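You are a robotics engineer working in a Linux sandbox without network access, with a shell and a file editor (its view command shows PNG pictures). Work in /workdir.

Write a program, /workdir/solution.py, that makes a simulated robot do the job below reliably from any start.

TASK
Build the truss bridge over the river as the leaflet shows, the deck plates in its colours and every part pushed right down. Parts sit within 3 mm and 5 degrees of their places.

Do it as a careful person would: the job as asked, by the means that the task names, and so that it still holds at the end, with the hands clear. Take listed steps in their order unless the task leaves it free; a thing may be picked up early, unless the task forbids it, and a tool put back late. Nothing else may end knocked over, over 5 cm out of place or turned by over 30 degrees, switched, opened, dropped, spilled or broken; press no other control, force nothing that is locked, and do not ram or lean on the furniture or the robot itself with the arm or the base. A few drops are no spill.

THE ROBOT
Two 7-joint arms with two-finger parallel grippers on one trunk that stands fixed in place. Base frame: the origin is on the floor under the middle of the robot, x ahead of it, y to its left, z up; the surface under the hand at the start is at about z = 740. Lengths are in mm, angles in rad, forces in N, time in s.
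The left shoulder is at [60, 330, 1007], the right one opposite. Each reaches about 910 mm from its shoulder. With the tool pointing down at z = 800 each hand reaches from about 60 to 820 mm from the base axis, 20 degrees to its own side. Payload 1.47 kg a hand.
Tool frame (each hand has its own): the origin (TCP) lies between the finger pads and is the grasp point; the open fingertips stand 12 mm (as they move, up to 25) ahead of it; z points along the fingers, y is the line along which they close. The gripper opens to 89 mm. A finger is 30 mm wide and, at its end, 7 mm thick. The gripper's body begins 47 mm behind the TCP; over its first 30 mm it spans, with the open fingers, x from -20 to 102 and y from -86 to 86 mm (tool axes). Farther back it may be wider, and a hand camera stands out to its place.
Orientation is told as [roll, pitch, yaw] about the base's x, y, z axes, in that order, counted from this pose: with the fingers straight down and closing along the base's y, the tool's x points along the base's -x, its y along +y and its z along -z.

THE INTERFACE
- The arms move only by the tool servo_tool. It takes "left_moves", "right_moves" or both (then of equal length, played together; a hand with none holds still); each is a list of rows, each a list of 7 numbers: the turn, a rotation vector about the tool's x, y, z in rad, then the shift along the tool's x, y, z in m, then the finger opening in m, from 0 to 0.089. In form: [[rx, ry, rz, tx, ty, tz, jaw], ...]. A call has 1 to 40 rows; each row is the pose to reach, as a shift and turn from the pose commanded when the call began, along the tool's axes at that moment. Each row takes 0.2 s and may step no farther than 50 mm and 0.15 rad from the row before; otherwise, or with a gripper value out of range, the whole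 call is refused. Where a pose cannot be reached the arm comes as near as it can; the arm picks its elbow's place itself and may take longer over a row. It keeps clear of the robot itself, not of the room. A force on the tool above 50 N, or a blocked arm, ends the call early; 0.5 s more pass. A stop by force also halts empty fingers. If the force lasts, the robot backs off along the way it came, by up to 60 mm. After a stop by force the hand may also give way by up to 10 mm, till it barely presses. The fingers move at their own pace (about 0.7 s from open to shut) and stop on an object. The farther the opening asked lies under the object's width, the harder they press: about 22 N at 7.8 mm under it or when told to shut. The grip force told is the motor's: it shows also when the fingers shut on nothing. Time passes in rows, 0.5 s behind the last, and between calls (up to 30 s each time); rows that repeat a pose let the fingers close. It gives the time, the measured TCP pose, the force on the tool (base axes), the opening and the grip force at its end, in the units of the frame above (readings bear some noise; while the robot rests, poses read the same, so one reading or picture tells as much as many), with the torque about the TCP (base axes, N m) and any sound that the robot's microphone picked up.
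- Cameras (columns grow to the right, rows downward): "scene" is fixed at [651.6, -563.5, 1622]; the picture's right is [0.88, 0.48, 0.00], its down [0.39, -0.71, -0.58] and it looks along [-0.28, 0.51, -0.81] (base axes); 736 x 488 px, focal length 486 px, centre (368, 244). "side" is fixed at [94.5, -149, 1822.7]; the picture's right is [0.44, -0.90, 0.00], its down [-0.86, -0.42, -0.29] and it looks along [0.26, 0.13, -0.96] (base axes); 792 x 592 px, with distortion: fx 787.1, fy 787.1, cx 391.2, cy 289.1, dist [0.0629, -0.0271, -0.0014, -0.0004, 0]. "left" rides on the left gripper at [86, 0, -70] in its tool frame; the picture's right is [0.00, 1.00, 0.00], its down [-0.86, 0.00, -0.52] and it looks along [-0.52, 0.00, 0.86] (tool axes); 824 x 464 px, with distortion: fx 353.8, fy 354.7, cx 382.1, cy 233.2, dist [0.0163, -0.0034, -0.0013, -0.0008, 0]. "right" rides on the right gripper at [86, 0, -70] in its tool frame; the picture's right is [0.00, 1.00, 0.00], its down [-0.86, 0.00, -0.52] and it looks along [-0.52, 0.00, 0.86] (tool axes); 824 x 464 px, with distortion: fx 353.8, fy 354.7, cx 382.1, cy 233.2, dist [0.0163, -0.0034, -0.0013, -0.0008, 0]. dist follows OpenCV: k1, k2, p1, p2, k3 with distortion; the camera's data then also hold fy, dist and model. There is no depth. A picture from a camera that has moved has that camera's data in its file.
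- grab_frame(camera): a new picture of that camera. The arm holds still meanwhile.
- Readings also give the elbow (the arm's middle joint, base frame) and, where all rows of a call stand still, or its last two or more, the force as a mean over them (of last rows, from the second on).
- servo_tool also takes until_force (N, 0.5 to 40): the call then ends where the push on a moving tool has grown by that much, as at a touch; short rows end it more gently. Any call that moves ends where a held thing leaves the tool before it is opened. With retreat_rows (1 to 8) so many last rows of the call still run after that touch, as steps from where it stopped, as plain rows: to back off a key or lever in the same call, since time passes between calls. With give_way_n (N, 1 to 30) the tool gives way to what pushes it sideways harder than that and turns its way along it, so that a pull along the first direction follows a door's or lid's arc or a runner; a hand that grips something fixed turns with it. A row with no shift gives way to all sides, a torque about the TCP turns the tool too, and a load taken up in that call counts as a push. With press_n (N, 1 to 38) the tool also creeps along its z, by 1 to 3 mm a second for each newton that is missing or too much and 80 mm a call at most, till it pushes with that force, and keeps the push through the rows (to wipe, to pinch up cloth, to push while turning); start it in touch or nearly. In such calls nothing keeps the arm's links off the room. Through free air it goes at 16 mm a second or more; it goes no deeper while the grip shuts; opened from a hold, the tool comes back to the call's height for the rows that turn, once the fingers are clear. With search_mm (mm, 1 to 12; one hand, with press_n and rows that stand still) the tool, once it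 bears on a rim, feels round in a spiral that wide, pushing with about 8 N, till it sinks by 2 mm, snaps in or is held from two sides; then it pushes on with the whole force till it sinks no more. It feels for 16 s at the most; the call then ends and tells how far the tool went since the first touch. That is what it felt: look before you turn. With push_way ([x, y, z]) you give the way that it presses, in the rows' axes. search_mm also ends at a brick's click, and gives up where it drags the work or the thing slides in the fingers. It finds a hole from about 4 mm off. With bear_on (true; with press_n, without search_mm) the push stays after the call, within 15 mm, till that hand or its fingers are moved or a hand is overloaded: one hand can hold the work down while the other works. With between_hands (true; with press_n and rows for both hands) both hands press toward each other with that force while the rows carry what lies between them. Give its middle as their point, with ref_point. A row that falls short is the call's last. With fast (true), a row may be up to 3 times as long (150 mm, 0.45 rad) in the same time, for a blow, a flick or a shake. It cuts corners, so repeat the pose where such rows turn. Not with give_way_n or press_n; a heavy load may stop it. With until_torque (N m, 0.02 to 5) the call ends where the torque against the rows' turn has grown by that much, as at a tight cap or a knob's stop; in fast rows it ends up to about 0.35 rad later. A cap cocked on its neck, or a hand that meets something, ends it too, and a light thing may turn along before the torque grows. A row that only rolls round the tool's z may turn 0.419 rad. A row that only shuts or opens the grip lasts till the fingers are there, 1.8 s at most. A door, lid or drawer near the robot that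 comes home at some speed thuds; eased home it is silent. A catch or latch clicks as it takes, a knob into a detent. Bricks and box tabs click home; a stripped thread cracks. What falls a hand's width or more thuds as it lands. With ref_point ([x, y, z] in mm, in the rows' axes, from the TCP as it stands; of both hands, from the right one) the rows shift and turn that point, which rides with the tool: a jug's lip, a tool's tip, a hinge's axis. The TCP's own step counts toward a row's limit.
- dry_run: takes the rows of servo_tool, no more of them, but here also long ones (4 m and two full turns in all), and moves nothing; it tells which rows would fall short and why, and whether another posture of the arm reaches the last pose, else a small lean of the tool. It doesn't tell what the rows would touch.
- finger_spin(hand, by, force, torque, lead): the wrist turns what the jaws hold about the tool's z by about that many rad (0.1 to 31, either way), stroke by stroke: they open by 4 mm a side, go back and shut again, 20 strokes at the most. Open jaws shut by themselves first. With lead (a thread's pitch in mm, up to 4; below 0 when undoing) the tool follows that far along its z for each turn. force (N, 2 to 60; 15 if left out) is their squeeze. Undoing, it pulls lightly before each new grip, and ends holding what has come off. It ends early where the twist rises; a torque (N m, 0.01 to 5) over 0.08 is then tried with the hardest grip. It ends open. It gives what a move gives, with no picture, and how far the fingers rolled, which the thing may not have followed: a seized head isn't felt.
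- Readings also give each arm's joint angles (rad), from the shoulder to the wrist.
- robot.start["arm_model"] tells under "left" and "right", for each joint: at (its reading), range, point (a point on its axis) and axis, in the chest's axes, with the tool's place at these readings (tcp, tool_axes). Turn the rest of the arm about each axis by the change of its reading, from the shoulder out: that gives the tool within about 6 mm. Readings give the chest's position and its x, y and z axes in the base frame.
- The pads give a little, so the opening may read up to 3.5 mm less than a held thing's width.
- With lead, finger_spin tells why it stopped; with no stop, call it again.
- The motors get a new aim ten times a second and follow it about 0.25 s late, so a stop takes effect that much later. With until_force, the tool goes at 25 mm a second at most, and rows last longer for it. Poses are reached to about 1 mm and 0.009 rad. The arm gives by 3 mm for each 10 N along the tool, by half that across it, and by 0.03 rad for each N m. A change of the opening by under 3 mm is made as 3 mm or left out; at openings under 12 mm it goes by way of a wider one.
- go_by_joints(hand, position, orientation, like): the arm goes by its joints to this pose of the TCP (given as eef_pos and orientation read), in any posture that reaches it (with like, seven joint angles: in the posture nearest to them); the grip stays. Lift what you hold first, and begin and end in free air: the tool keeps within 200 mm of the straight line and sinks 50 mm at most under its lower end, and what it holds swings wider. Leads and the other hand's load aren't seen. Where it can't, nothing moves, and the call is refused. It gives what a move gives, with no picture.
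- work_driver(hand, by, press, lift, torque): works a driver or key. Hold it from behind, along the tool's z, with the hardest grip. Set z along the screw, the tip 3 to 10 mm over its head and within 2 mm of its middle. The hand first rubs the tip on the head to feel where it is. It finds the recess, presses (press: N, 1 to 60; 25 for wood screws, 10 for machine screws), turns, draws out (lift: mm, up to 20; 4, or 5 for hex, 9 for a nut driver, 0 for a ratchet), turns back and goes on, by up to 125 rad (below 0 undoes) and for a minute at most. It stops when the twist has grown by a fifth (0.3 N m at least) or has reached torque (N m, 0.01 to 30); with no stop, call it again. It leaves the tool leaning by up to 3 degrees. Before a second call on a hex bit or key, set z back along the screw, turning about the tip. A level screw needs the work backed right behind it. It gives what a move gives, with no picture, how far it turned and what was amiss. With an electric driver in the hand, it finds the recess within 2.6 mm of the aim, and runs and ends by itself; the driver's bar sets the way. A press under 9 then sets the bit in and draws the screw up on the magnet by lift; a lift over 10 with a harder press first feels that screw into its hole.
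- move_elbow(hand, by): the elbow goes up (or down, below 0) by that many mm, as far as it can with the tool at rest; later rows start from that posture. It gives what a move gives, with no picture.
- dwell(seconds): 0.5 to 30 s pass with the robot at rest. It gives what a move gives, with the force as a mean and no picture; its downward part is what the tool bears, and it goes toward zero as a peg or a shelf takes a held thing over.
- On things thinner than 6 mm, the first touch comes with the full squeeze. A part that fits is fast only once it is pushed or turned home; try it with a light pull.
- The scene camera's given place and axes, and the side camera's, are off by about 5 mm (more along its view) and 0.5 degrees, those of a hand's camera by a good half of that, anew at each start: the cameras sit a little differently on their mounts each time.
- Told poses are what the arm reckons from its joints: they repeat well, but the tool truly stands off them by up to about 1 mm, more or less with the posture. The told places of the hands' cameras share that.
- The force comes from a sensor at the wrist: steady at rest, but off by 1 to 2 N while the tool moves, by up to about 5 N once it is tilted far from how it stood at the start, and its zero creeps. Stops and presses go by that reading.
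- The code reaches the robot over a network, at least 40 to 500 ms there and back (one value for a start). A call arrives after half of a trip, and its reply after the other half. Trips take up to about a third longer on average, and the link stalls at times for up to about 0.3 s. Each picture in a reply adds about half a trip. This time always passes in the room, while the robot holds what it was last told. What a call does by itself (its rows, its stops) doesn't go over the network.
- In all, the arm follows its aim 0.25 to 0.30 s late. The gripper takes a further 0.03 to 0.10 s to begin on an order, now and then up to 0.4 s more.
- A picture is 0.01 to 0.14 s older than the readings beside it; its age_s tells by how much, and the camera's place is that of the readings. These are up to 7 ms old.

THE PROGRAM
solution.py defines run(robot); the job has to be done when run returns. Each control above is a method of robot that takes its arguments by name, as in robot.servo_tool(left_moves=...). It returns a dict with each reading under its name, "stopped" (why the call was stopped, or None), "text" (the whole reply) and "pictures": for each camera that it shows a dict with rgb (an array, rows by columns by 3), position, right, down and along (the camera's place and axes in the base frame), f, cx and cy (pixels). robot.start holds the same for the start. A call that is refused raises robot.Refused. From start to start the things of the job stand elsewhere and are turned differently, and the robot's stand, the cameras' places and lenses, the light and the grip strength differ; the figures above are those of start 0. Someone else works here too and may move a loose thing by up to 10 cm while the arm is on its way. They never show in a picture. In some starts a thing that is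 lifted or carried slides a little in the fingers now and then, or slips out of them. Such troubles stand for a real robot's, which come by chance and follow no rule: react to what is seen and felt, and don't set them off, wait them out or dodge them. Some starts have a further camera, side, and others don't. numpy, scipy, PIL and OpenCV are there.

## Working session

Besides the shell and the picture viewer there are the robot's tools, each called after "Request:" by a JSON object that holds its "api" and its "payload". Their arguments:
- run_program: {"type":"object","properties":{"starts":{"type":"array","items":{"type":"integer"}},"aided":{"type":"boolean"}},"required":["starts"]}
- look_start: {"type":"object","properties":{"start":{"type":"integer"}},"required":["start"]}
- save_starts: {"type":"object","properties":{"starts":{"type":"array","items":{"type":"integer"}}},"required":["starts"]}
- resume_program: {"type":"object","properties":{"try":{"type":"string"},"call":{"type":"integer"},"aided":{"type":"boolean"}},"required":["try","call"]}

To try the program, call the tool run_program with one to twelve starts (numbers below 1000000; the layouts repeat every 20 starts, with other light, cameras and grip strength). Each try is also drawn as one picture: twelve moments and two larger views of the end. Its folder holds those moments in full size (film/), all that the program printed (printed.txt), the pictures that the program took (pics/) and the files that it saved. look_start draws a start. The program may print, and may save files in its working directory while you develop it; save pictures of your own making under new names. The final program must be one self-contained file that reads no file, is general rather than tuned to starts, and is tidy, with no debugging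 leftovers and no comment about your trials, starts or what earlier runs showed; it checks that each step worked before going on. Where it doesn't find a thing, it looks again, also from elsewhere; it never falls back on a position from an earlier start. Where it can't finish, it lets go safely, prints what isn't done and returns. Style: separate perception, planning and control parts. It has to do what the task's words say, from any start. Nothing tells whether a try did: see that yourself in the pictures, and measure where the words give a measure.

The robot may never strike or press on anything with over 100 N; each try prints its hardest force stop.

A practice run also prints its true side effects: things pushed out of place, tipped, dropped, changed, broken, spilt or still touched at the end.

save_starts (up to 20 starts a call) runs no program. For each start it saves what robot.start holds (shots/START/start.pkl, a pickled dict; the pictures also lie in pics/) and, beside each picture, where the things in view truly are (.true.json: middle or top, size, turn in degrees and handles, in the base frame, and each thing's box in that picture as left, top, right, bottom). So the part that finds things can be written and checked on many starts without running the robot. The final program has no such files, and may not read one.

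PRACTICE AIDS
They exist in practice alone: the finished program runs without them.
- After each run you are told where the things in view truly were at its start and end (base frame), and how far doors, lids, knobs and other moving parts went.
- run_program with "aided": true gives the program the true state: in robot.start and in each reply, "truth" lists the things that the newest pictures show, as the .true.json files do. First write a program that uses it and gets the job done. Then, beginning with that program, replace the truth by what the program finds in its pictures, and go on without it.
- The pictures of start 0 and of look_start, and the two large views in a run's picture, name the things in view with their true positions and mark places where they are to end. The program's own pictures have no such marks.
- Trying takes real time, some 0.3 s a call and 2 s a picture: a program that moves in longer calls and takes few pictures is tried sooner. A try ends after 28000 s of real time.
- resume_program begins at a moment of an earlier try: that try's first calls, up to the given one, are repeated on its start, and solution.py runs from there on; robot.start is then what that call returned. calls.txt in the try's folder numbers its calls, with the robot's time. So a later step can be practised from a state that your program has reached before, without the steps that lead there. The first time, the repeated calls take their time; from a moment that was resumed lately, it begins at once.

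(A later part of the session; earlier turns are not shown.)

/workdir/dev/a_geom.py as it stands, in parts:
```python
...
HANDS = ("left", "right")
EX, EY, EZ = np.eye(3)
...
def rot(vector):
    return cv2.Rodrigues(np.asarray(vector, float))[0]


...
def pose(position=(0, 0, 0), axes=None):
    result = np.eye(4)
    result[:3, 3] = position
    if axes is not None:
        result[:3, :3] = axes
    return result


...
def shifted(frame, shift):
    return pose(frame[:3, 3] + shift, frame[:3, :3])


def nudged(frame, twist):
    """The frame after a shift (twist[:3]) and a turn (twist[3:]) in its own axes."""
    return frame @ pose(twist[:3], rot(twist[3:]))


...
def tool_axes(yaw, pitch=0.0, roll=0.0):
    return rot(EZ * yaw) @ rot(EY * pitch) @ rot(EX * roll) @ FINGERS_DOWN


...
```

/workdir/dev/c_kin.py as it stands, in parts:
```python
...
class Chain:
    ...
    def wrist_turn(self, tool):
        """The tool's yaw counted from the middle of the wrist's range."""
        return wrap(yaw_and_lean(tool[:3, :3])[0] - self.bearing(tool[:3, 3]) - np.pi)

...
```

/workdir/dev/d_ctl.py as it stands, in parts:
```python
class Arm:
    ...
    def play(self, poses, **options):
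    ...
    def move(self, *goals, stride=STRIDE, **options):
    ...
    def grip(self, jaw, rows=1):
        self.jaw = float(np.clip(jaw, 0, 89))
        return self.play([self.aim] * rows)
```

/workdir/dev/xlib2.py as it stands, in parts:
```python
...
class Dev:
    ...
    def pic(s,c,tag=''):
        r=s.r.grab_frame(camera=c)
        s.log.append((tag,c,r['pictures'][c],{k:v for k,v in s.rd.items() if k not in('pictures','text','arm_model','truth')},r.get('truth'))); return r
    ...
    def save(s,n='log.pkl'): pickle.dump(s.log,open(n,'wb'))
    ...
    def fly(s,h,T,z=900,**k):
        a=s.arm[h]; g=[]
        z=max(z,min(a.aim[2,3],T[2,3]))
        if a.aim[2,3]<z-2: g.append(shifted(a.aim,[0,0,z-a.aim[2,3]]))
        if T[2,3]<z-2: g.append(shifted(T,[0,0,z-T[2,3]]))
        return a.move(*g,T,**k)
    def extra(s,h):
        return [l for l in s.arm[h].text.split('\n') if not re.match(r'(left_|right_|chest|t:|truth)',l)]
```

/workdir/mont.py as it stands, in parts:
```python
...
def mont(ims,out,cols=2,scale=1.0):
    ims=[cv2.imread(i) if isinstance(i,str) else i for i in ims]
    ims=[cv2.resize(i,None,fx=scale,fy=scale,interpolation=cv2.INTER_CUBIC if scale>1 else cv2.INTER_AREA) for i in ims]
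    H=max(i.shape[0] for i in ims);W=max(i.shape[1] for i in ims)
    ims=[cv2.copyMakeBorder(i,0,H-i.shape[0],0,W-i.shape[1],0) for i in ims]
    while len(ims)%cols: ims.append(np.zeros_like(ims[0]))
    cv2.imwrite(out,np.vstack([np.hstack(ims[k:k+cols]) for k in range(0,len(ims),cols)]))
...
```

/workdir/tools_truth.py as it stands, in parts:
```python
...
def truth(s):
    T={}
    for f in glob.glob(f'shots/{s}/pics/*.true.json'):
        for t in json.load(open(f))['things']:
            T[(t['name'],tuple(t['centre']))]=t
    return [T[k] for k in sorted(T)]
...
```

View /workdir/v/a.png

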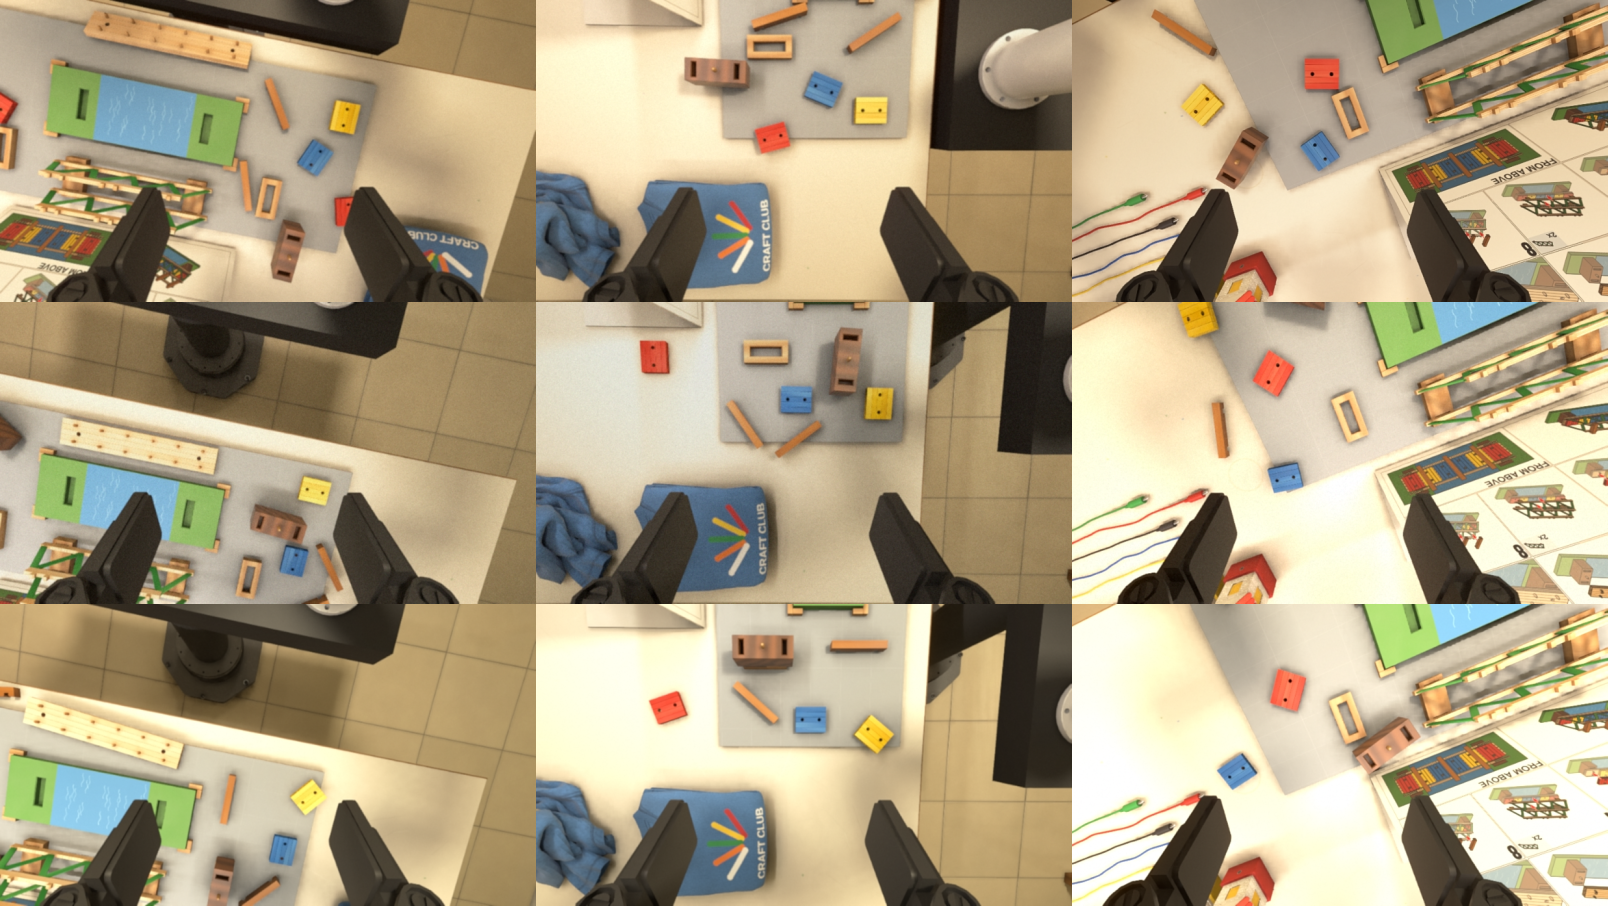

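```bash
cd /workdir && ls && cat dev/a_geom.py dev/c_kin.py dev/d_ctl.py dev/xlib2.py dev/e4.py
```

```text
dev
mont.py
pics
runs
shots
solution.py
start0
t.py
tools_truth.py
v
import itertools
import re

import cv2
import numpy as np
from scipy.spatial.transform import Rotation

HANDS = ("left", "right")
EX, EY, EZ = np.eye(3)
FINGERS_DOWN = np.diag([-1.0, 1.0, -1.0])


# ----------------------------------------------------------------------------
# Geometry. A pose is a 4 x 4 matrix; lengths are in mm.
# ----------------------------------------------------------------------------

def rot(vector):
    return cv2.Rodrigues(np.asarray(vector, float))[0]


def rotvec(matrix):
    return Rotation.from_matrix(matrix).as_rotvec()


def pose(position=(0, 0, 0), axes=None):
    result = np.eye(4)
    result[:3, 3] = position
    if axes is not None:
        result[:3, :3] = axes
    return result


def inverse(frame):
    return pose(-frame[:3, :3].T @ frame[:3, 3], frame[:3, :3].T)


def apply(frame, points):
    return np.asarray(points, float) @ frame[:3, :3].T + frame[:3, 3]


def shifted(frame, shift):
    return pose(frame[:3, 3] + shift, frame[:3, :3])


def nudged(frame, twist):
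    """The frame after a shift (twist[:3]) and a turn (twist[3:]) in its own axes."""
    return frame @ pose(twist[:3], rot(twist[3:]))


def gap(first, second):
    """Distance and angle between two poses."""
    between = inverse(first) @ second
    return np.linalg.norm(between[:3, 3]), np.linalg.norm(rotvec(between[:3, :3]))


def unit(vectors):
    vectors = np.asarray(vectors, float)
    return vectors / np.maximum(np.linalg.norm(vectors, axis=-1, keepdims=True), 1e-12)


def wrap(angle):
    return (angle + np.pi) % (2 * np.pi) - np.pi


def align(start, end):
    """The smallest rotation that takes one direction to another."""
    axis = np.cross(start, end)
    return rot(unit(axis) * np.arctan2(np.linalg.norm(axis), np.dot(start, end)))


def tool_axes(yaw, pitch=0.0, roll=0.0):
    return rot(EZ * yaw) @ rot(EY * pitch) @ rot(EX * roll) @ FINGERS_DOWN


def yaw_and_lean(axes):
    """Splits tool axes into a yaw and a lean (a level rotation vector) applied after it."""
    lean = align(-EZ, axes[:, 2])
    level = lean.T @ axes @ FINGERS_DOWN
    return np.arctan2(level[1, 0], level[0, 0]), rotvec(lean)


# ----------------------------------------------------------------------------
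# Planning: the arms' kinematics
# ----------------------------------------------------------------------------

class Chain:
    """Kinematics of one arm, with the elbow kept high."""

    def __init__(self, model, chest):
        self.zero = np.array(model["at"])
        self.limits = np.array(model["range"])
        self.points = apply(chest, model["point"])
        self.axes = unit(model["axis"]) @ chest[:3, :3].T
        axes = Rotation.from_matrix(np.array(model["tool_axes"]).T).as_matrix()
        self.tool = chest @ pose(model["tcp"], axes)
        self.shoulder = self.points[0]
        self.side = np.sign(self.shoulder[1])

    def forward(self, joints):
        """The tool's pose, with a point on each joint's axis and the axes."""
        frame, points, axes = np.eye(4), [], []
        for point, axis, angle in zip(self.points, self.axes, joints - self.zero):
            points.append(apply(frame, point))
            axes.append(frame[:3, :3] @ axis)
            turn = rot(axis * angle)
            frame = frame @ pose(point - turn @ point, turn)
        return frame @ self.tool, np.array(points), np.array(axes)

    def bearing(self, position):
        return np.arctan2(position[1] - self.shoulder[1], position[0] - self.shoulder[0])

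    def wrist_turn(self, tool):
        """The tool's yaw counted from the middle of the wrist's range."""
        return wrap(yaw_and_lean(tool[:3, :3])[0] - self.bearing(tool[:3, 3]) - np.pi)

    def between(self, start, end, shares):
        """Poses on the straight way between two, turning as the wrist's range allows."""
        turns = self.wrist_turn(start), self.wrist_turn(end)
        leans = yaw_and_lean(start[:3, :3])[1], yaw_and_lean(end[:3, :3])[1]
        poses = []
        for share in shares:
            position = start[:3, 3] * (1 - share) + end[:3, 3] * share
            yaw = turns[0] * (1 - share) + turns[1] * share + self.bearing(position) + np.pi
            lean = leans[0] * (1 - share) + leans[1] * share
            poses.append(pose(position, rot(lean) @ tool_axes(yaw)))
        return poses


class Arm:
    STRIDE = 40.0
    TURN = 0.14

    def __init__(self, robot, hand, readings):
        self.robot, self.hand, self.readings = robot, hand, readings
        chest = pose(readings["chest position"], np.array(readings["chest axes"]).T)
        self.chain = Chain(robot.start["arm_model"][hand], chest)
        self.aim = self.pose
        self.jaw = min(self.opening + 0.2, 89.0)
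        self.text = ""

    @property
    def pose(self):
        roll, pitch, yaw = self.readings[self.hand + "_orientation"]
        return pose(self.readings[self.hand + "_eef_pos"], tool_axes(yaw, pitch, roll))

    @property
    def opening(self):
        return self.readings[self.hand + "_opening"]

    @property
    def force(self):
        return np.array(self.readings[self.hand + "_wrist_force"])

    @property
    def joints(self):
        return np.array(self.readings[self.hand + "_joint angles"])

    def rows(self, poses):
        back = inverse(self.aim)
        steps = [back @ p for p in poses]
        return [[*rotvec(s[:3, :3]), *(s[:3, 3] / 1000), self.jaw / 1000] for s in steps]

    def play(self, poses, **options):
        reply = self.robot.servo_tool(**{self.hand + "_moves": self.rows(poses)}, **options)
        self.readings.update(reply)
        self.text = reply["text"]
        self.aim = poses[-1]
        distance, angle = gap(self.aim, self.pose)
        if reply["stopped"] or distance > 4 or angle > 0.03:
            self.aim = self.pose
            return False
        return True

    def way(self, start, end, stride):
        count = max(1, int(np.ceil(gap(start, end)[0] / stride)))
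        while True:
            poses = self.chain.between(start, end, np.linspace(0, 1, count + 1))
            if all(gap(a, b)[1] <= self.TURN for a, b in zip(poses, poses[1:])):
                return poses[1:]
            count += 1 + count // 8

    def move(self, *goals, stride=STRIDE, **options):
        poses = [self.aim]
        for goal in goals:
            poses += self.way(poses[-1], goal, stride)
        poses = poses[1:]
        while poses:
            turned = np.cumsum([gap(a, b)[1] for a, b in zip([self.aim] + poses, poses[:40])])
            count = int(np.sum(turned < 3.0))
            if not self.play(poses[:count], **options):
                return False
            poses = poses[count:]
        return True

    def grip(self, jaw, rows=1):
        self.jaw = float(np.clip(jaw, 0, 89))
        return self.play([self.aim] * rows)

import pickle
class Dev:
    def __init__(s,robot):
        s.r=robot; s.rd=dict(robot.start); s.arm={h:Arm(robot,h,s.rd) for h in HANDS}; s.log=[]
    def pic(s,c,tag=''):
        r=s.r.grab_frame(camera=c)
        s.log.append((tag,c,r['pictures'][c],{k:v for k,v in s.rd.items() if k not in('pictures','text','arm_model','truth')},r.get('truth'))); return r
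    def show(s,h,tag=''):
        l=s.rd; print(tag,'t',l['t'],'p',l[h+'_eef_pos'],'o',l[h+'_orientation'],'F',l[h+'_wrist_force'],'op',l[h+'_opening'],l[h+'_finger_force'],'q',np.round(l[h+'_joint angles'],2),'stop',l['stopped'])
    def save(s,n='log.pkl'): pickle.dump(s.log,open(n,'wb'))
    def look(s,target,dist,yaw,pitch,roll=0):
        R=tool_axes(yaw,pitch,roll); a=R@np.array([-0.517,0,0.856])
        return pose(np.array(target)-a*dist-R@np.array([86,0,-70.]),R)
    def fly(s,h,T,z=900,**k):
        a=s.arm[h]; g=[]
        z=max(z,min(a.aim[2,3],T[2,3]))
        if a.aim[2,3]<z-2: g.append(shifted(a.aim,[0,0,z-a.aim[2,3]]))
        if T[2,3]<z-2: g.append(shifted(T,[0,0,z-T[2,3]]))
        return a.move(*g,T,**k)
    def extra(s,h):
        return [l for l in s.arm[h].text.split('\n') if not re.match(r'(left_|right_|chest|t:|truth)',l)]
def run(robot):
    x=Dev(robot); pi=np.pi
    SG={'left':1,'right':-1}
    TR={}
    def note(r):
        for t in r.get('truth') or []: TR[(t['name'],tuple(t['centre']))]=t
    note(robot.start)
    for h in HANDS: x.arm[h].move(pose([400,250*SG[h],1060],tool_axes(0.2*SG[h],0.45)))
    for h in HANDS: note(x.pic(h,'first'))
    note(x.pic('scene','first'))
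    B=np.array([t for t in TR.values() if t['name']=='river base'][0]['centre'])+[0,0,7]
    park=lambda h: pose([360,B[1]*0.5+420*SG[h],1020],tool_axes(SG[h]*pi/2))
    for h,o in (HANDS,HANDS[::-1]):
        s=SG[h]; a=x.arm[h]
        x.fly(o,park(o))
        for i,(dy,d,yaw,pitch) in enumerate([(0,250,0,0.2),(-30,230,pi/2,0.1),(0,250,pi,0.1),(30,230,1.5*pi,0.1)]):
            x.fly(h,x.look(B+[0,dy*s,0],d,yaw*s,pitch)); x.show(h,f'cal{i}'); x.pic(h,f'cal{i}')
        x.fly(h,x.look(B+[70,400*s,-20],400,s*pi/2,0.45)); x.show(h,'sur0'); note(x.pic(h,'sur0'))
        x.fly(h,x.look(B+[140,300*s,-20],380,s*0.4,0.3)); x.show(h,'sur1'); note(x.pic(h,'sur1'))
        P=[t for t in TR.values() if t['name'] in('bridge pier','deck plate','notched tie','pegged girder') and ((t['centre'][1]-B[1])*s>0 if t['name']!='pegged girder' else h=='left')]
        for k,t in enumerate(sorted(P,key=lambda t:t['centre'][0])):
            yaw=np.radians(t['yaw'])+(0 if t['name'] in('deck plate','pegged girder') else pi/2)
            c=np.array(t['centre'],float); c[2]=t['foot_top_z'][1]
            if np.linalg.norm(c[:2]-a.chain.shoulder[:2])>690: c[0]-=70
            Ts=[pose(c+[0,0,75],tool_axes(yaw+d)) for d in(0,pi)]
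            T=min(Ts,key=lambda T:abs(a.chain.wrist_turn(T)-(-s*1.5)))
            a.jaw={'bridge pier':50,'deck plate':64,'notched tie':30,'pegged girder':60}[t['name']]
            x.fly(h,T,z=880); x.show(h,t['name']); x.pic(h,'part '+t['name']+' '+str(t['centre']))
        a.jaw=89
        x.fly(h,park(h))
    x.log.append(('truth',None,None,None,list(TR.values())))
    x.save()
```

View /workdir/start0/pics/000_scene.png

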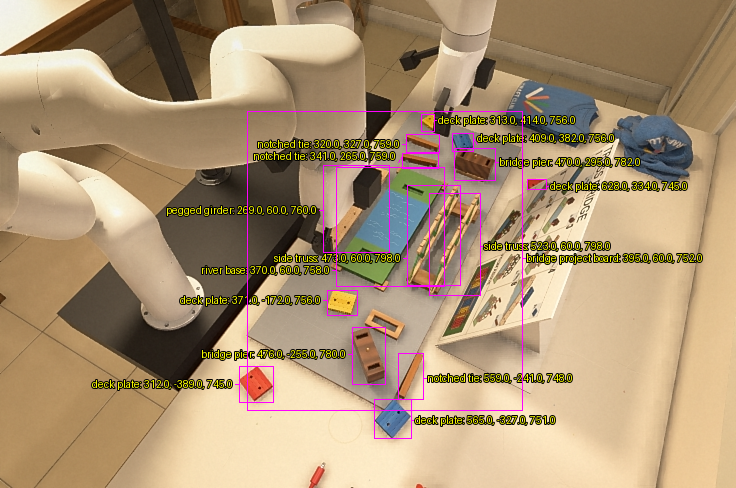

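```bash
cd /workdir && cat tools_truth.py mont.py && python3 -c "
import json
from tools_truth import *
for t in truth(0): print({k:v for k,v in t.items() if k!='box'})
"; ls runs runs/003_start0 runs/003_start0/pics | head -80
```

```text
import json,glob,pickle
def truth(s):
    T={}
    for f in glob.glob(f'shots/{s}/pics/*.true.json'):
        for t in json.load(open(f))['things']:
            T[(t['name'],tuple(t['centre']))]=t
    return [T[k] for k in sorted(T)]
if __name__=='__main__':
    for s in range(20):
        st=pickle.load(open(f'shots/{s}/start.pkl','rb'))
        print('== start',s,list(st['pictures']),st['left_eef_pos'],st['right_eef_pos'],st['chest position'])
        for t in truth(s):
            print('   ',t['name'],t['centre'],t['size'],t['yaw'],t['tilt'],t['foot_top_z'],[k for k in t if k not in('name','centre','size','yaw','tilt','foot_top_z','box')])
import sys,cv2,numpy as np
def mont(ims,out,cols=2,scale=1.0):
    ims=[cv2.imread(i) if isinstance(i,str) else i for i in ims]
    ims=[cv2.resize(i,None,fx=scale,fy=scale,interpolation=cv2.INTER_CUBIC if scale>1 else cv2.INTER_AREA) for i in ims]
    H=max(i.shape[0] for i in ims);W=max(i.shape[1] for i in ims)
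    ims=[cv2.copyMakeBorder(i,0,H-i.shape[0],0,W-i.shape[1],0) for i in ims]
    while len(ims)%cols: ims.append(np.zeros_like(ims[0]))
    cv2.imwrite(out,np.vstack([np.hstack(ims[k:k+cols]) for k in range(0,len(ims),cols)]))
if __name__=='__main__':
    mont(sys.argv[4:],sys.argv[1],int(sys.argv[2]),float(sys.argv[3]))
{'name': 'bridge pier', 'centre': [470.0, 295.0, 782.0], 'size': [32.0, 88.0, 58.0], 'yaw': -90.0, 'tilt': 0, 'foot_top_z': [753.0, 811.0]}
{'name': 'bridge pier', 'centre': [476.0, -255.0, 780.0], 'size': [32.0, 88.0, 58.0], 'yaw': -132.0, 'tilt': 0, 'foot_top_z': [751.0, 809.0]}
{'name': 'bridge project board', 'centre': [395.0, 60.0, 752.0], 'size': [760.0, 310.0, 24.0], 'yaw': -90.0, 'tilt': 0, 'foot_top_z': [740.0, 764.0]}
{'name': 'deck plate', 'centre': [312.0, -389.0, 745.0], 'size': [42.0, 50.0, 10.0], 'yaw': 70.0, 'tilt': 0, 'foot_top_z': [740.0, 750.0]}
{'name': 'deck plate', 'centre': [313.0, 414.0, 756.0], 'size': [42.0, 50.0, 10.0], 'yaw': 69.0, 'tilt': 0, 'foot_top_z': [751.0, 761.0]}
{'name': 'deck plate', 'centre': [371.0, -172.0, 756.0], 'size': [42.0, 50.0, 10.0], 'yaw': 104.0, 'tilt': 0, 'foot_top_z': [751.0, 761.0]}
{'name': 'deck plate', 'centre': [409.0, 382.0, 756.0], 'size': [42.0, 50.0, 10.0], 'yaw': 38.0, 'tilt': 0, 'foot_top_z': [751.0, 761.0]}
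{'name': 'deck plate', 'centre': [565.0, -327.0, 751.0], 'size': [42.0, 50.0, 10.0], 'yaw': 166.0, 'tilt': 18, 'foot_top_z': [740.0, 762.0]}
{'name': 'deck plate', 'centre': [628.0, 334.0, 745.0], 'size': [42.0, 50.0, 10.0], 'yaw': 116.0, 'tilt': 0, 'foot_top_z': [740.0, 750.0]}
{'name': 'notched tie', 'centre': [320.0, 327.0, 759.0], 'size': [12.0, 88.0, 16.0], 'yaw': -90.0, 'tilt': 0, 'foot_top_z': [751.0, 767.0]}
{'name': 'notched tie', 'centre': [341.0, 265.0, 759.0], 'size': [12.0, 88.0, 16.0], 'yaw': 101.0, 'tilt': 0, 'foot_top_z': [751.0, 767.0]}
{'name': 'notched tie', 'centre': [559.0, -241.0, 748.0], 'size': [12.0, 88.0, 16.0], 'yaw': 2.0, 'tilt': 0, 'foot_top_z': [740.0, 756.0]}
{'name': 'pegged girder', 'centre': [269.0, 60.0, 760.0], 'size': [270.0, 46.0, 18.0], 'yaw': -90.0, 'tilt': 0, 'foot_top_z': [751.0, 769.0]}
{'name': 'river base', 'centre': [370.0, 60.0, 758.0], 'size': [320.0, 110.0, 14.0], 'yaw': -90.0, 'tilt': 0, 'foot_top_z': [751.0, 765.0]}
{'name': 'side truss', 'centre': [473.0, 60.0, 798.0], 'size': [270.0, 6.0, 92.0], 'yaw': -90.0, 'tilt': 0, 'foot_top_z': [752.0, 844.0]}
{'name': 'side truss', 'centre': [523.0, 60.0, 798.0], 'size': [270.0, 6.0, 92.0], 'yaw': -90.0, 'tilt': 0, 'foot_top_z': [752.0, 844.0]}
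runs:
002_start1
003_start0
004_start0
005_start4
006_start20
006_start21
006_start23
006_start25
006_start26
006_start27
006_start29
006_start31
006_start34
006_start35
006_start36
006_start38

runs/003_start0:
calls.txt
film
film.png
log.pkl
pics
printed.txt
solution.py

runs/003_start0/pics:
000_left.json
000_left.png
000_right.json
000_right.png
000_scene.json
000_scene.png
000_side.json
000_side.png
006_left.json
006_left.png
010_left.json
010_left.png
015_left.json
015_left.png
019_left.json
019_left.png
024_left.json
024_left.png
029_left.json
029_left.png
034_left.json
034_left.png
038_left.json
038_left.png
043_left.json
043_left.png
048_left.json
048_left.png
053_left.json
053_left.png
058_left.json
058_left.png
063_left.json
063_left.png
064_scene.json
064_scene.png
```

```bash
cd /workdir && python3 -c "
import pickle,cv2,numpy as np
from mont import mont
L=pickle.load(open('runs/003_start0/log.pkl','rb'))
print([(l[0],l[1]) for l in L])
ims={l[0]:l[2]['pictures'][l[1]]['rgb'][:,:,::-1].copy() for l in L}
for k in ims: cv2.imwrite(f'v/c_{k}.png',ims[k])
mont([ims[k] for k in ('truss','truss2','truss3','base','girder','pier')],'v/a.png',2,1.0)
"
```

```text
[('leaf', 'left'), ('leaf2', 'left'), ('leaf3', 'left'), ('leaf4', 'left'), ('truss', 'left'), ('truss2', 'left'), ('truss3', 'left'), ('base', 'left'), ('girder', 'left'), ('pier', 'left'), ('pier2', 'left'), ('tie', 'left'), ('plate', 'left')]
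```

View /workdir/v/a.png

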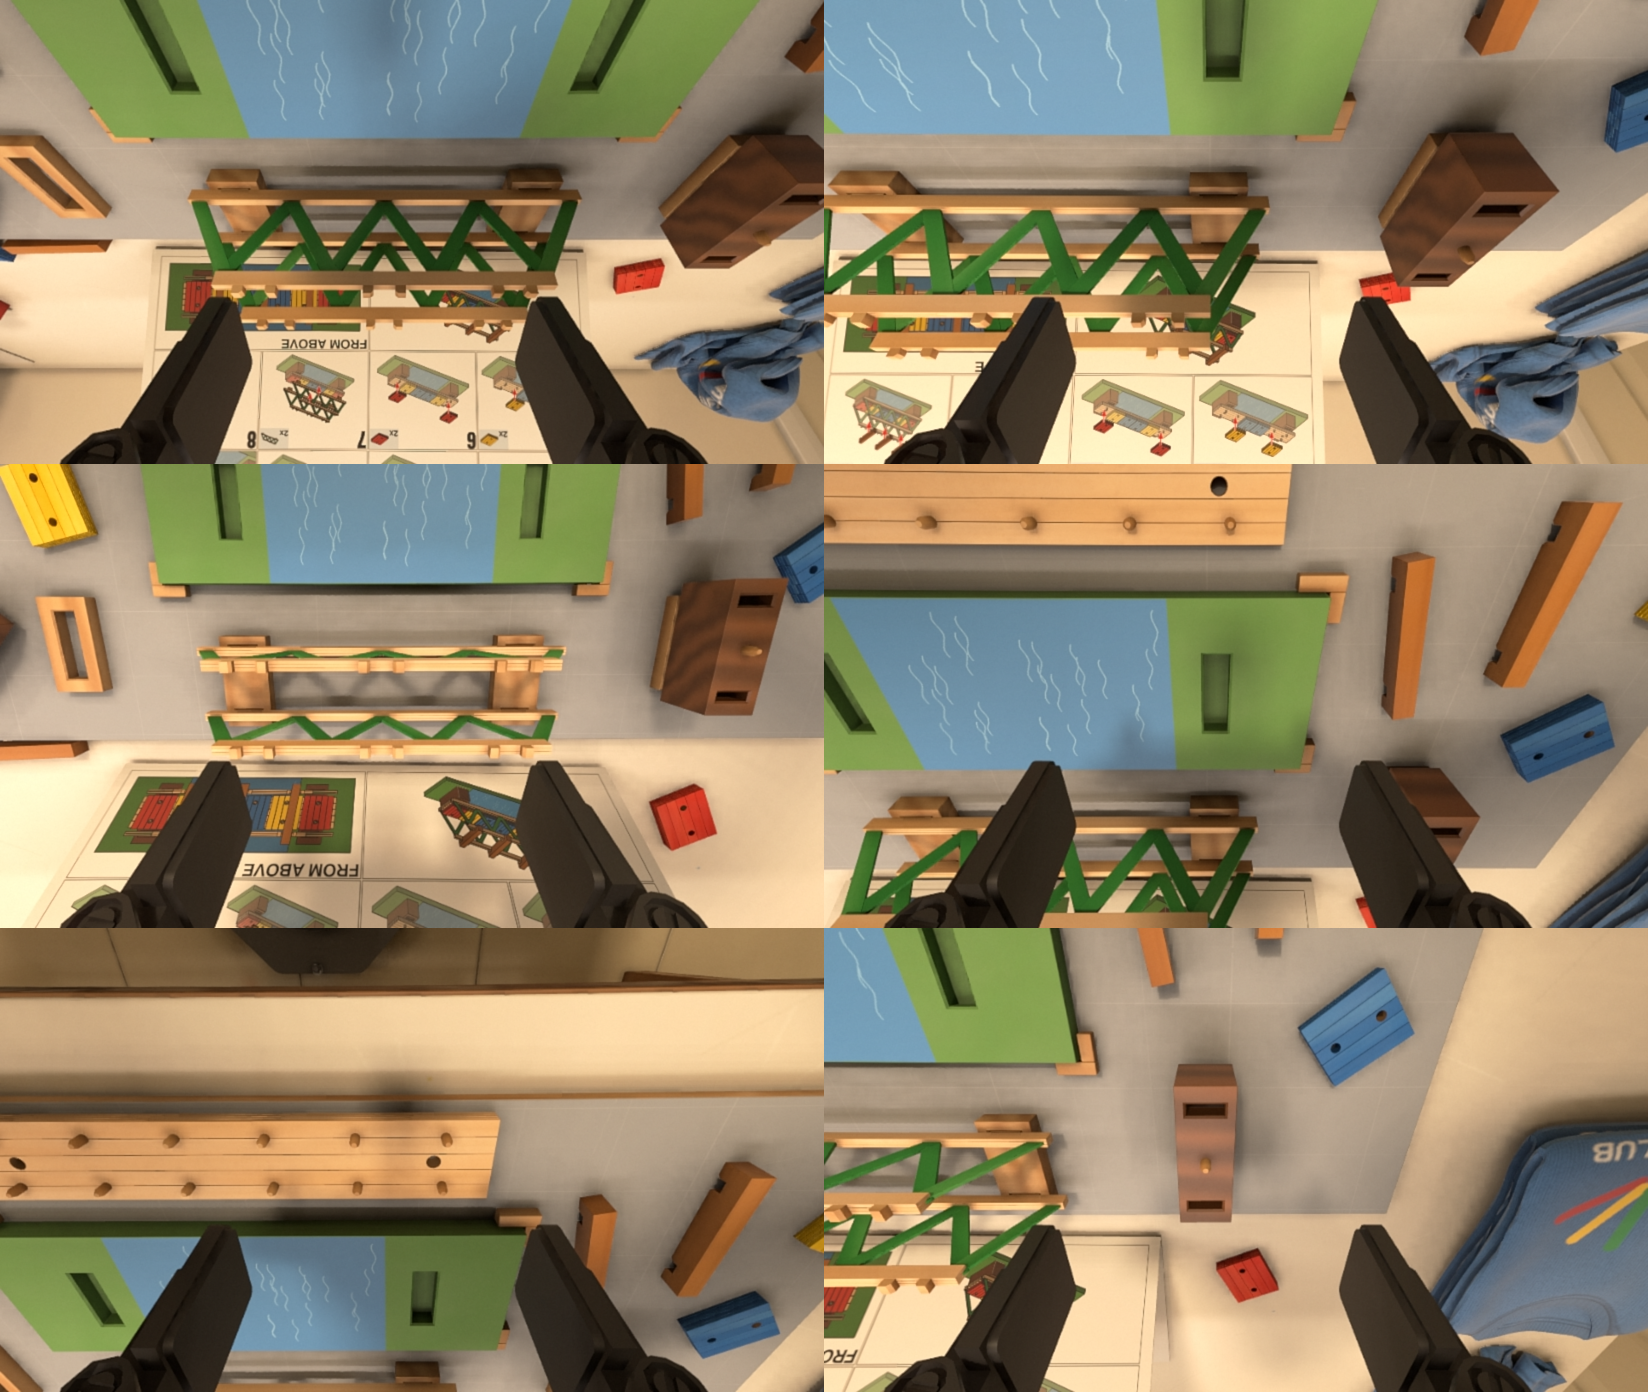

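```bash
cd /workdir && python3 -c "
from tools_truth import *
for s in range(20):
    T=truth(s); B=[t for t in T if t['name']=='river base'][0]['centre']
    print(s,B[:2],len(T),[(t['name'][-5:],t['tilt']) for t in T if t['tilt']>1], [t['centre'] for t in T if 'girder' in t['name']])
"
cat > dev/e5.py <<'EOF'
def run(robot):
    x=Dev(robot); pi=np.pi
    SG={'left':1,'right':-1}
    out=open('out.txt','w')
    def P(*a): print(*a,file=out,flush=True)
    def st(h,tag):
        l=x.rd; P(' ',tag,'t',l['t'],'p',l[h+'_eef_pos'],'F',l[h+'_wrist_force'],'T',l[h+'_torque'],'op',l[h+'_opening'],'stop',l['stopped'],x.extra(h))
    TR={}
    def note(r):
        for t in r.get('truth') or []: TR[(t['name'],tuple(t['centre']))]=t
    note(robot.start)
    for h in HANDS: x.arm[h].move(pose([400,250*SG[h],1060],tool_axes(0.2*SG[h],0.45)))
    for h in HANDS: note(x.pic(h,'first'))
    note(x.pic('scene','first'))
    B=np.array([t for t in TR.values() if t['name']=='river base'][0]['centre'])+[0,0,7]
    park=lambda h: pose([360,B[1]*0.5+420*SG[h],1020],tool_axes(SG[h]*pi/2))
    for h in HANDS: x.fly(h,park(h))
    things=list(TR.values())
    def near(truth,name,c):
        L=[t for t in truth if t['name']==name]
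        return min(L,key=lambda t:np.linalg.norm(np.array(t['centre'])-c)) if L else None
    cur=[None]
    def job(t,goal,gyaw,jaw,above_top,h=None):
        # goal: top centre of the part in place
        c=np.array(t['centre'],float); name=t['name']
        h=h or ('left' if c[1]>=B[1]-1 else 'right'); a=x.arm[h]; s=SG[h]
        if cur[0] and cur[0]!=h: x.fly(cur[0],park(cur[0]),z=960)
        cur[0]=h
        P(name,c,h,'goal',goal)
        def grasp(t):
            yaw=np.radians(t['yaw'])+(0 if name in('deck plate','pegged girder','side truss') else pi/2)
            c=np.array(t['centre'],float); hh=t['size'][2]/2
            Ts=[pose(c,tool_axes(yaw+d)) for d in(0,pi)]
            T=min(Ts,key=lambda T:abs(a.chain.wrist_turn(T)-(-s*1.5)))
            if t['tilt']>4:
                d=c[:2]-B[:2]-[25,0]; e=np.abs(d)-[155,380]; k=int(np.argmax(e)); n=np.zeros(3); n[k]=np.sign(d[k])
                T[:3,:3]=rot(np.cross(EZ,n)*np.radians(t['tilt']))@T[:3,:3]
            return nudged(T,[0,0,-hh-above_top,0,0,0])
        a.jaw=jaw
        G=grasp(t); x.fly(h,shifted(G,[0,0,60]),z=940)
        r=x.pic(h,'pre '+name); t=near(r['truth'],name,c) or t; G=grasp(t)
        a.move(shifted(G,[0,0,30]));a.move(G,until_force=12); st(h,'down'); a.grip(0,3); st(h,'grip')
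        H=pose(goal+[0,0,above_top],tool_axes(gyaw*s))
        x.fly(h,shifted(H,[0,0,25]),z=max(goal[2]+60+above_top,900 if name!='side truss' else 930))
        r=x.pic(h,'hover '+name); u=near(r['truth'],name,goal); P('  held',u['centre'],u['yaw'],u['tilt'],u['foot_top_z'],'aim',np.round(a.aim[:3,3],1))
        H=shifted(H,[goal[0]-u['centre'][0],goal[1]-u['centre'][1],goal[2]+25-u['foot_top_z'][1]]); P('  H',np.round(H[:3,3],1))
        a.move(shifted(H,[0,0,14]))
        x.pic(h,'close '+name)
        a.move(shifted(H,[0,0,-6]),stride=2,until_force=6); st(h,'touch')
        x.pic(h,'touch '+name)
        a.play([a.aim]*3,press_n=25,search_mm=3); st(h,'search')
        a.aim=a.pose
        r=x.pic(h,'pressed '+name); u=near(r['truth'],name,goal); P('  after',u['centre'],u['yaw'],u['tilt'],u['foot_top_z'])
        a.grip(a.opening+10,3); st(h,'open')
        a.move(shifted(a.aim,[0,0,60]))
        r=x.pic(h,'left '+name); u=near(r['truth'],name,goal); P('  left',u['centre'],u['yaw'],u['tilt'],u['foot_top_z'])
    of=lambda n:sorted([t for t in things if t['name']==n],key=lambda t:-t['centre'][1])
    try:
        for t,y in zip(of('bridge pier'),(107,-107)): job(t,B+[0,y,48],0,50,-5)
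        job(of('pegged girder')[0],B+[0,0,58],pi/2,57,6)
        pl=of('deck plate')
        for k,y in ((0,21.5),(5,-21.5),(1,64.5),(4,-64.5),(2,107.5),(3,-107.5)): job(pl[k],B+[0,y,60],pi/2,64,14)
        tr=sorted(of('side truss'),key=lambda t:t['centre'][0])
        for t,xx in zip(tr,(-32,32)): job(t,B+[xx,0,122],pi/2,24,1,'left')
        for t,y in zip(of('notched tie'),(75,0,-75)): job(t,B+[0,y,128],0,30,11)
        x.fly(cur[0],park(cur[0]),z=960)
    finally:
        x.log.append(('truth',None,None,None,list(TR.values())))
        x.save()
EOF
cat dev/a_geom.py dev/c_kin.py dev/d_ctl.py dev/xlib2.py dev/e5.py > solution.py
```

```text
0 [370.0, 60.0] 16 [('plate', 18)] [[269.0, 60.0, 760.0]]
1 [370.0, 10.0] 16 [('plate', 17), ('plate', 15)] [[269.0, 10.0, 760.0]]
2 [370.0, 60.0] 16 [('plate', 18)] [[269.0, 60.0, 760.0]]
3 [420.0, -40.0] 16 [('plate', 16)] [[319.0, -40.0, 760.0]]
4 [370.0, 10.0] 16 [(' pier', 3)] [[269.0, 10.0, 760.0]]
5 [370.0, 60.0] 16 [(' pier', 2), ('irder', 25)] [[234.0, 80.0, 758.0]]
6 [370.0, -40.0] 16 [(' pier', 90), (' pier', 90), ('d tie', 8)] [[269.0, -40.0, 760.0]]
7 [370.0, 10.0] 16 [(' pier', 90), ('plate', 16)] [[269.0, 10.0, 760.0]]
8 [420.0, -40.0] 16 [(' pier', 2), (' pier', 2), ('plate', 22)] [[319.0, -40.0, 760.0]]
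9 [370.0, 60.0] 16 [(' pier', 90)] [[269.0, 60.0, 760.0]]
10 [370.0, -90.0] 16 [('plate', 11)] [[269.0, -90.0, 760.0]]
11 [520.0, 60.0] 16 [('plate', 22)] [[419.0, 60.0, 760.0]]
12 [420.0, 10.0] 16 [(' pier', 3)] [[319.0, 10.0, 760.0]]
13 [370.0, 60.0] 16 [('plate', 15)] [[258.0, -6.0, 760.0]]
14 [370.0, -40.0] 16 [('d tie', 90)] [[253.0, 9.0, 760.0]]
15 [370.0, 60.0] 16 [(' pier', 2), (' pier', 90), ('d tie', 17)] [[269.0, 60.0, 760.0]]
16 [520.0, 10.0] 16 [('plate', 19), ('d tie', 90)] [[398.0, -3.0, 760.0]]
17 [420.0, 60.0] 16 [('plate', 15)] [[319.0, 60.0, 760.0]]
18 [420.0, 60.0] 16 [] [[319.0, 60.0, 760.0]]
19 [470.0, 110.0] 16 [(' pier', 90)] [[369.0, 110.0, 760.0]]
```

Request:
{"api": "run_program", "payload": {"starts": [0], "aided": true}}

```text
start 0: the program ran to its end; ended at 460 s after 242 calls; force stops 0; side effects: none; picture: runs/007_start0/film.png
truly, at the start (base frame, mm): bridge pier middle [470.0, 295.0, 782.0], turned -90.0 degrees; bridge pier middle [476.0, -255.0, 780.0], turned -132.0 degrees; pegged girder middle [269.0, 60.0, 760.0], turned -90.0 degrees; deck plate middle [312.0, -389.0, 745.0], turned 70.0 degrees; deck plate middle [313.0, 414.0, 756.0], turned 69.0 degrees; deck plate middle [409.0, 382.0, 756.0], turned 38.0 degrees; deck plate middle [565.0, -327.0, 751.0], turned 166.0 degrees; deck plate middle [371.0, -172.0, 756.0], turned 104.0 degrees; deck plate middle [628.0, 334.0, 745.0], turned 116.0 degrees; side truss middle [473.0, 60.0, 798.0], turned -90.0 degrees; side truss middle [523.0, 60.0, 798.0], turned -90.0 degrees; notched tie middle [341.0, 265.0, 759.0], turned 101.0 degrees; notched tie middle [320.0, 327.0, 759.0], turned -90.0 degrees; notched tie middle [559.0, -241.0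, 748.0], turned 2.0 degrees; river base middle [370.0, 60.0, 758.0], turned -90.0 degrees; bridge project board middle [395.0, 60.0, 752.0], turned -90.0 degrees
truly, at the end (base frame, mm): bridge pier middle [371.0, 166.0, 785.0], turned -90.0 degrees; bridge pier middle [370.0, -44.0, 785.0], turned -90.0 degrees; pegged girder middle [370.0, 61.0, 814.0], turned -90.0 degrees; deck plate middle [369.0, 40.0, 820.0], turned 90.0 degrees; deck plate middle [369.0, 83.0, 820.0], turned 89.0 degrees; deck plate middle [370.0, 127.0, 820.0], turned 90.0 degrees; deck plate middle [369.0, -4.0, 820.0], turned 90.0 degrees; deck plate middle [369.0, -48.0, 820.0], turned 90.0 degrees; deck plate middle [370.0, 171.0, 820.0], turned 89.0 degrees; side truss middle [339.0, 60.0, 839.0], turned -90.0 degrees; side truss middle [402.0, 60.0, 839.0], turned -90.0 degrees; notched tie middle [370.0, 60.0, 882.0], turned 90.0 degrees; notched tie middle [371.0, 135.0, 882.0], turned 90.0 degrees; notched tie middle [371.0, -15.0, 882.0], turned 90.0 degrees; red plug middle [496.0, -469.0, 747.0], turned -1.0 degrees; green plug middle [466.0, -569.0, 747.0], turned -1.0 degrees
```

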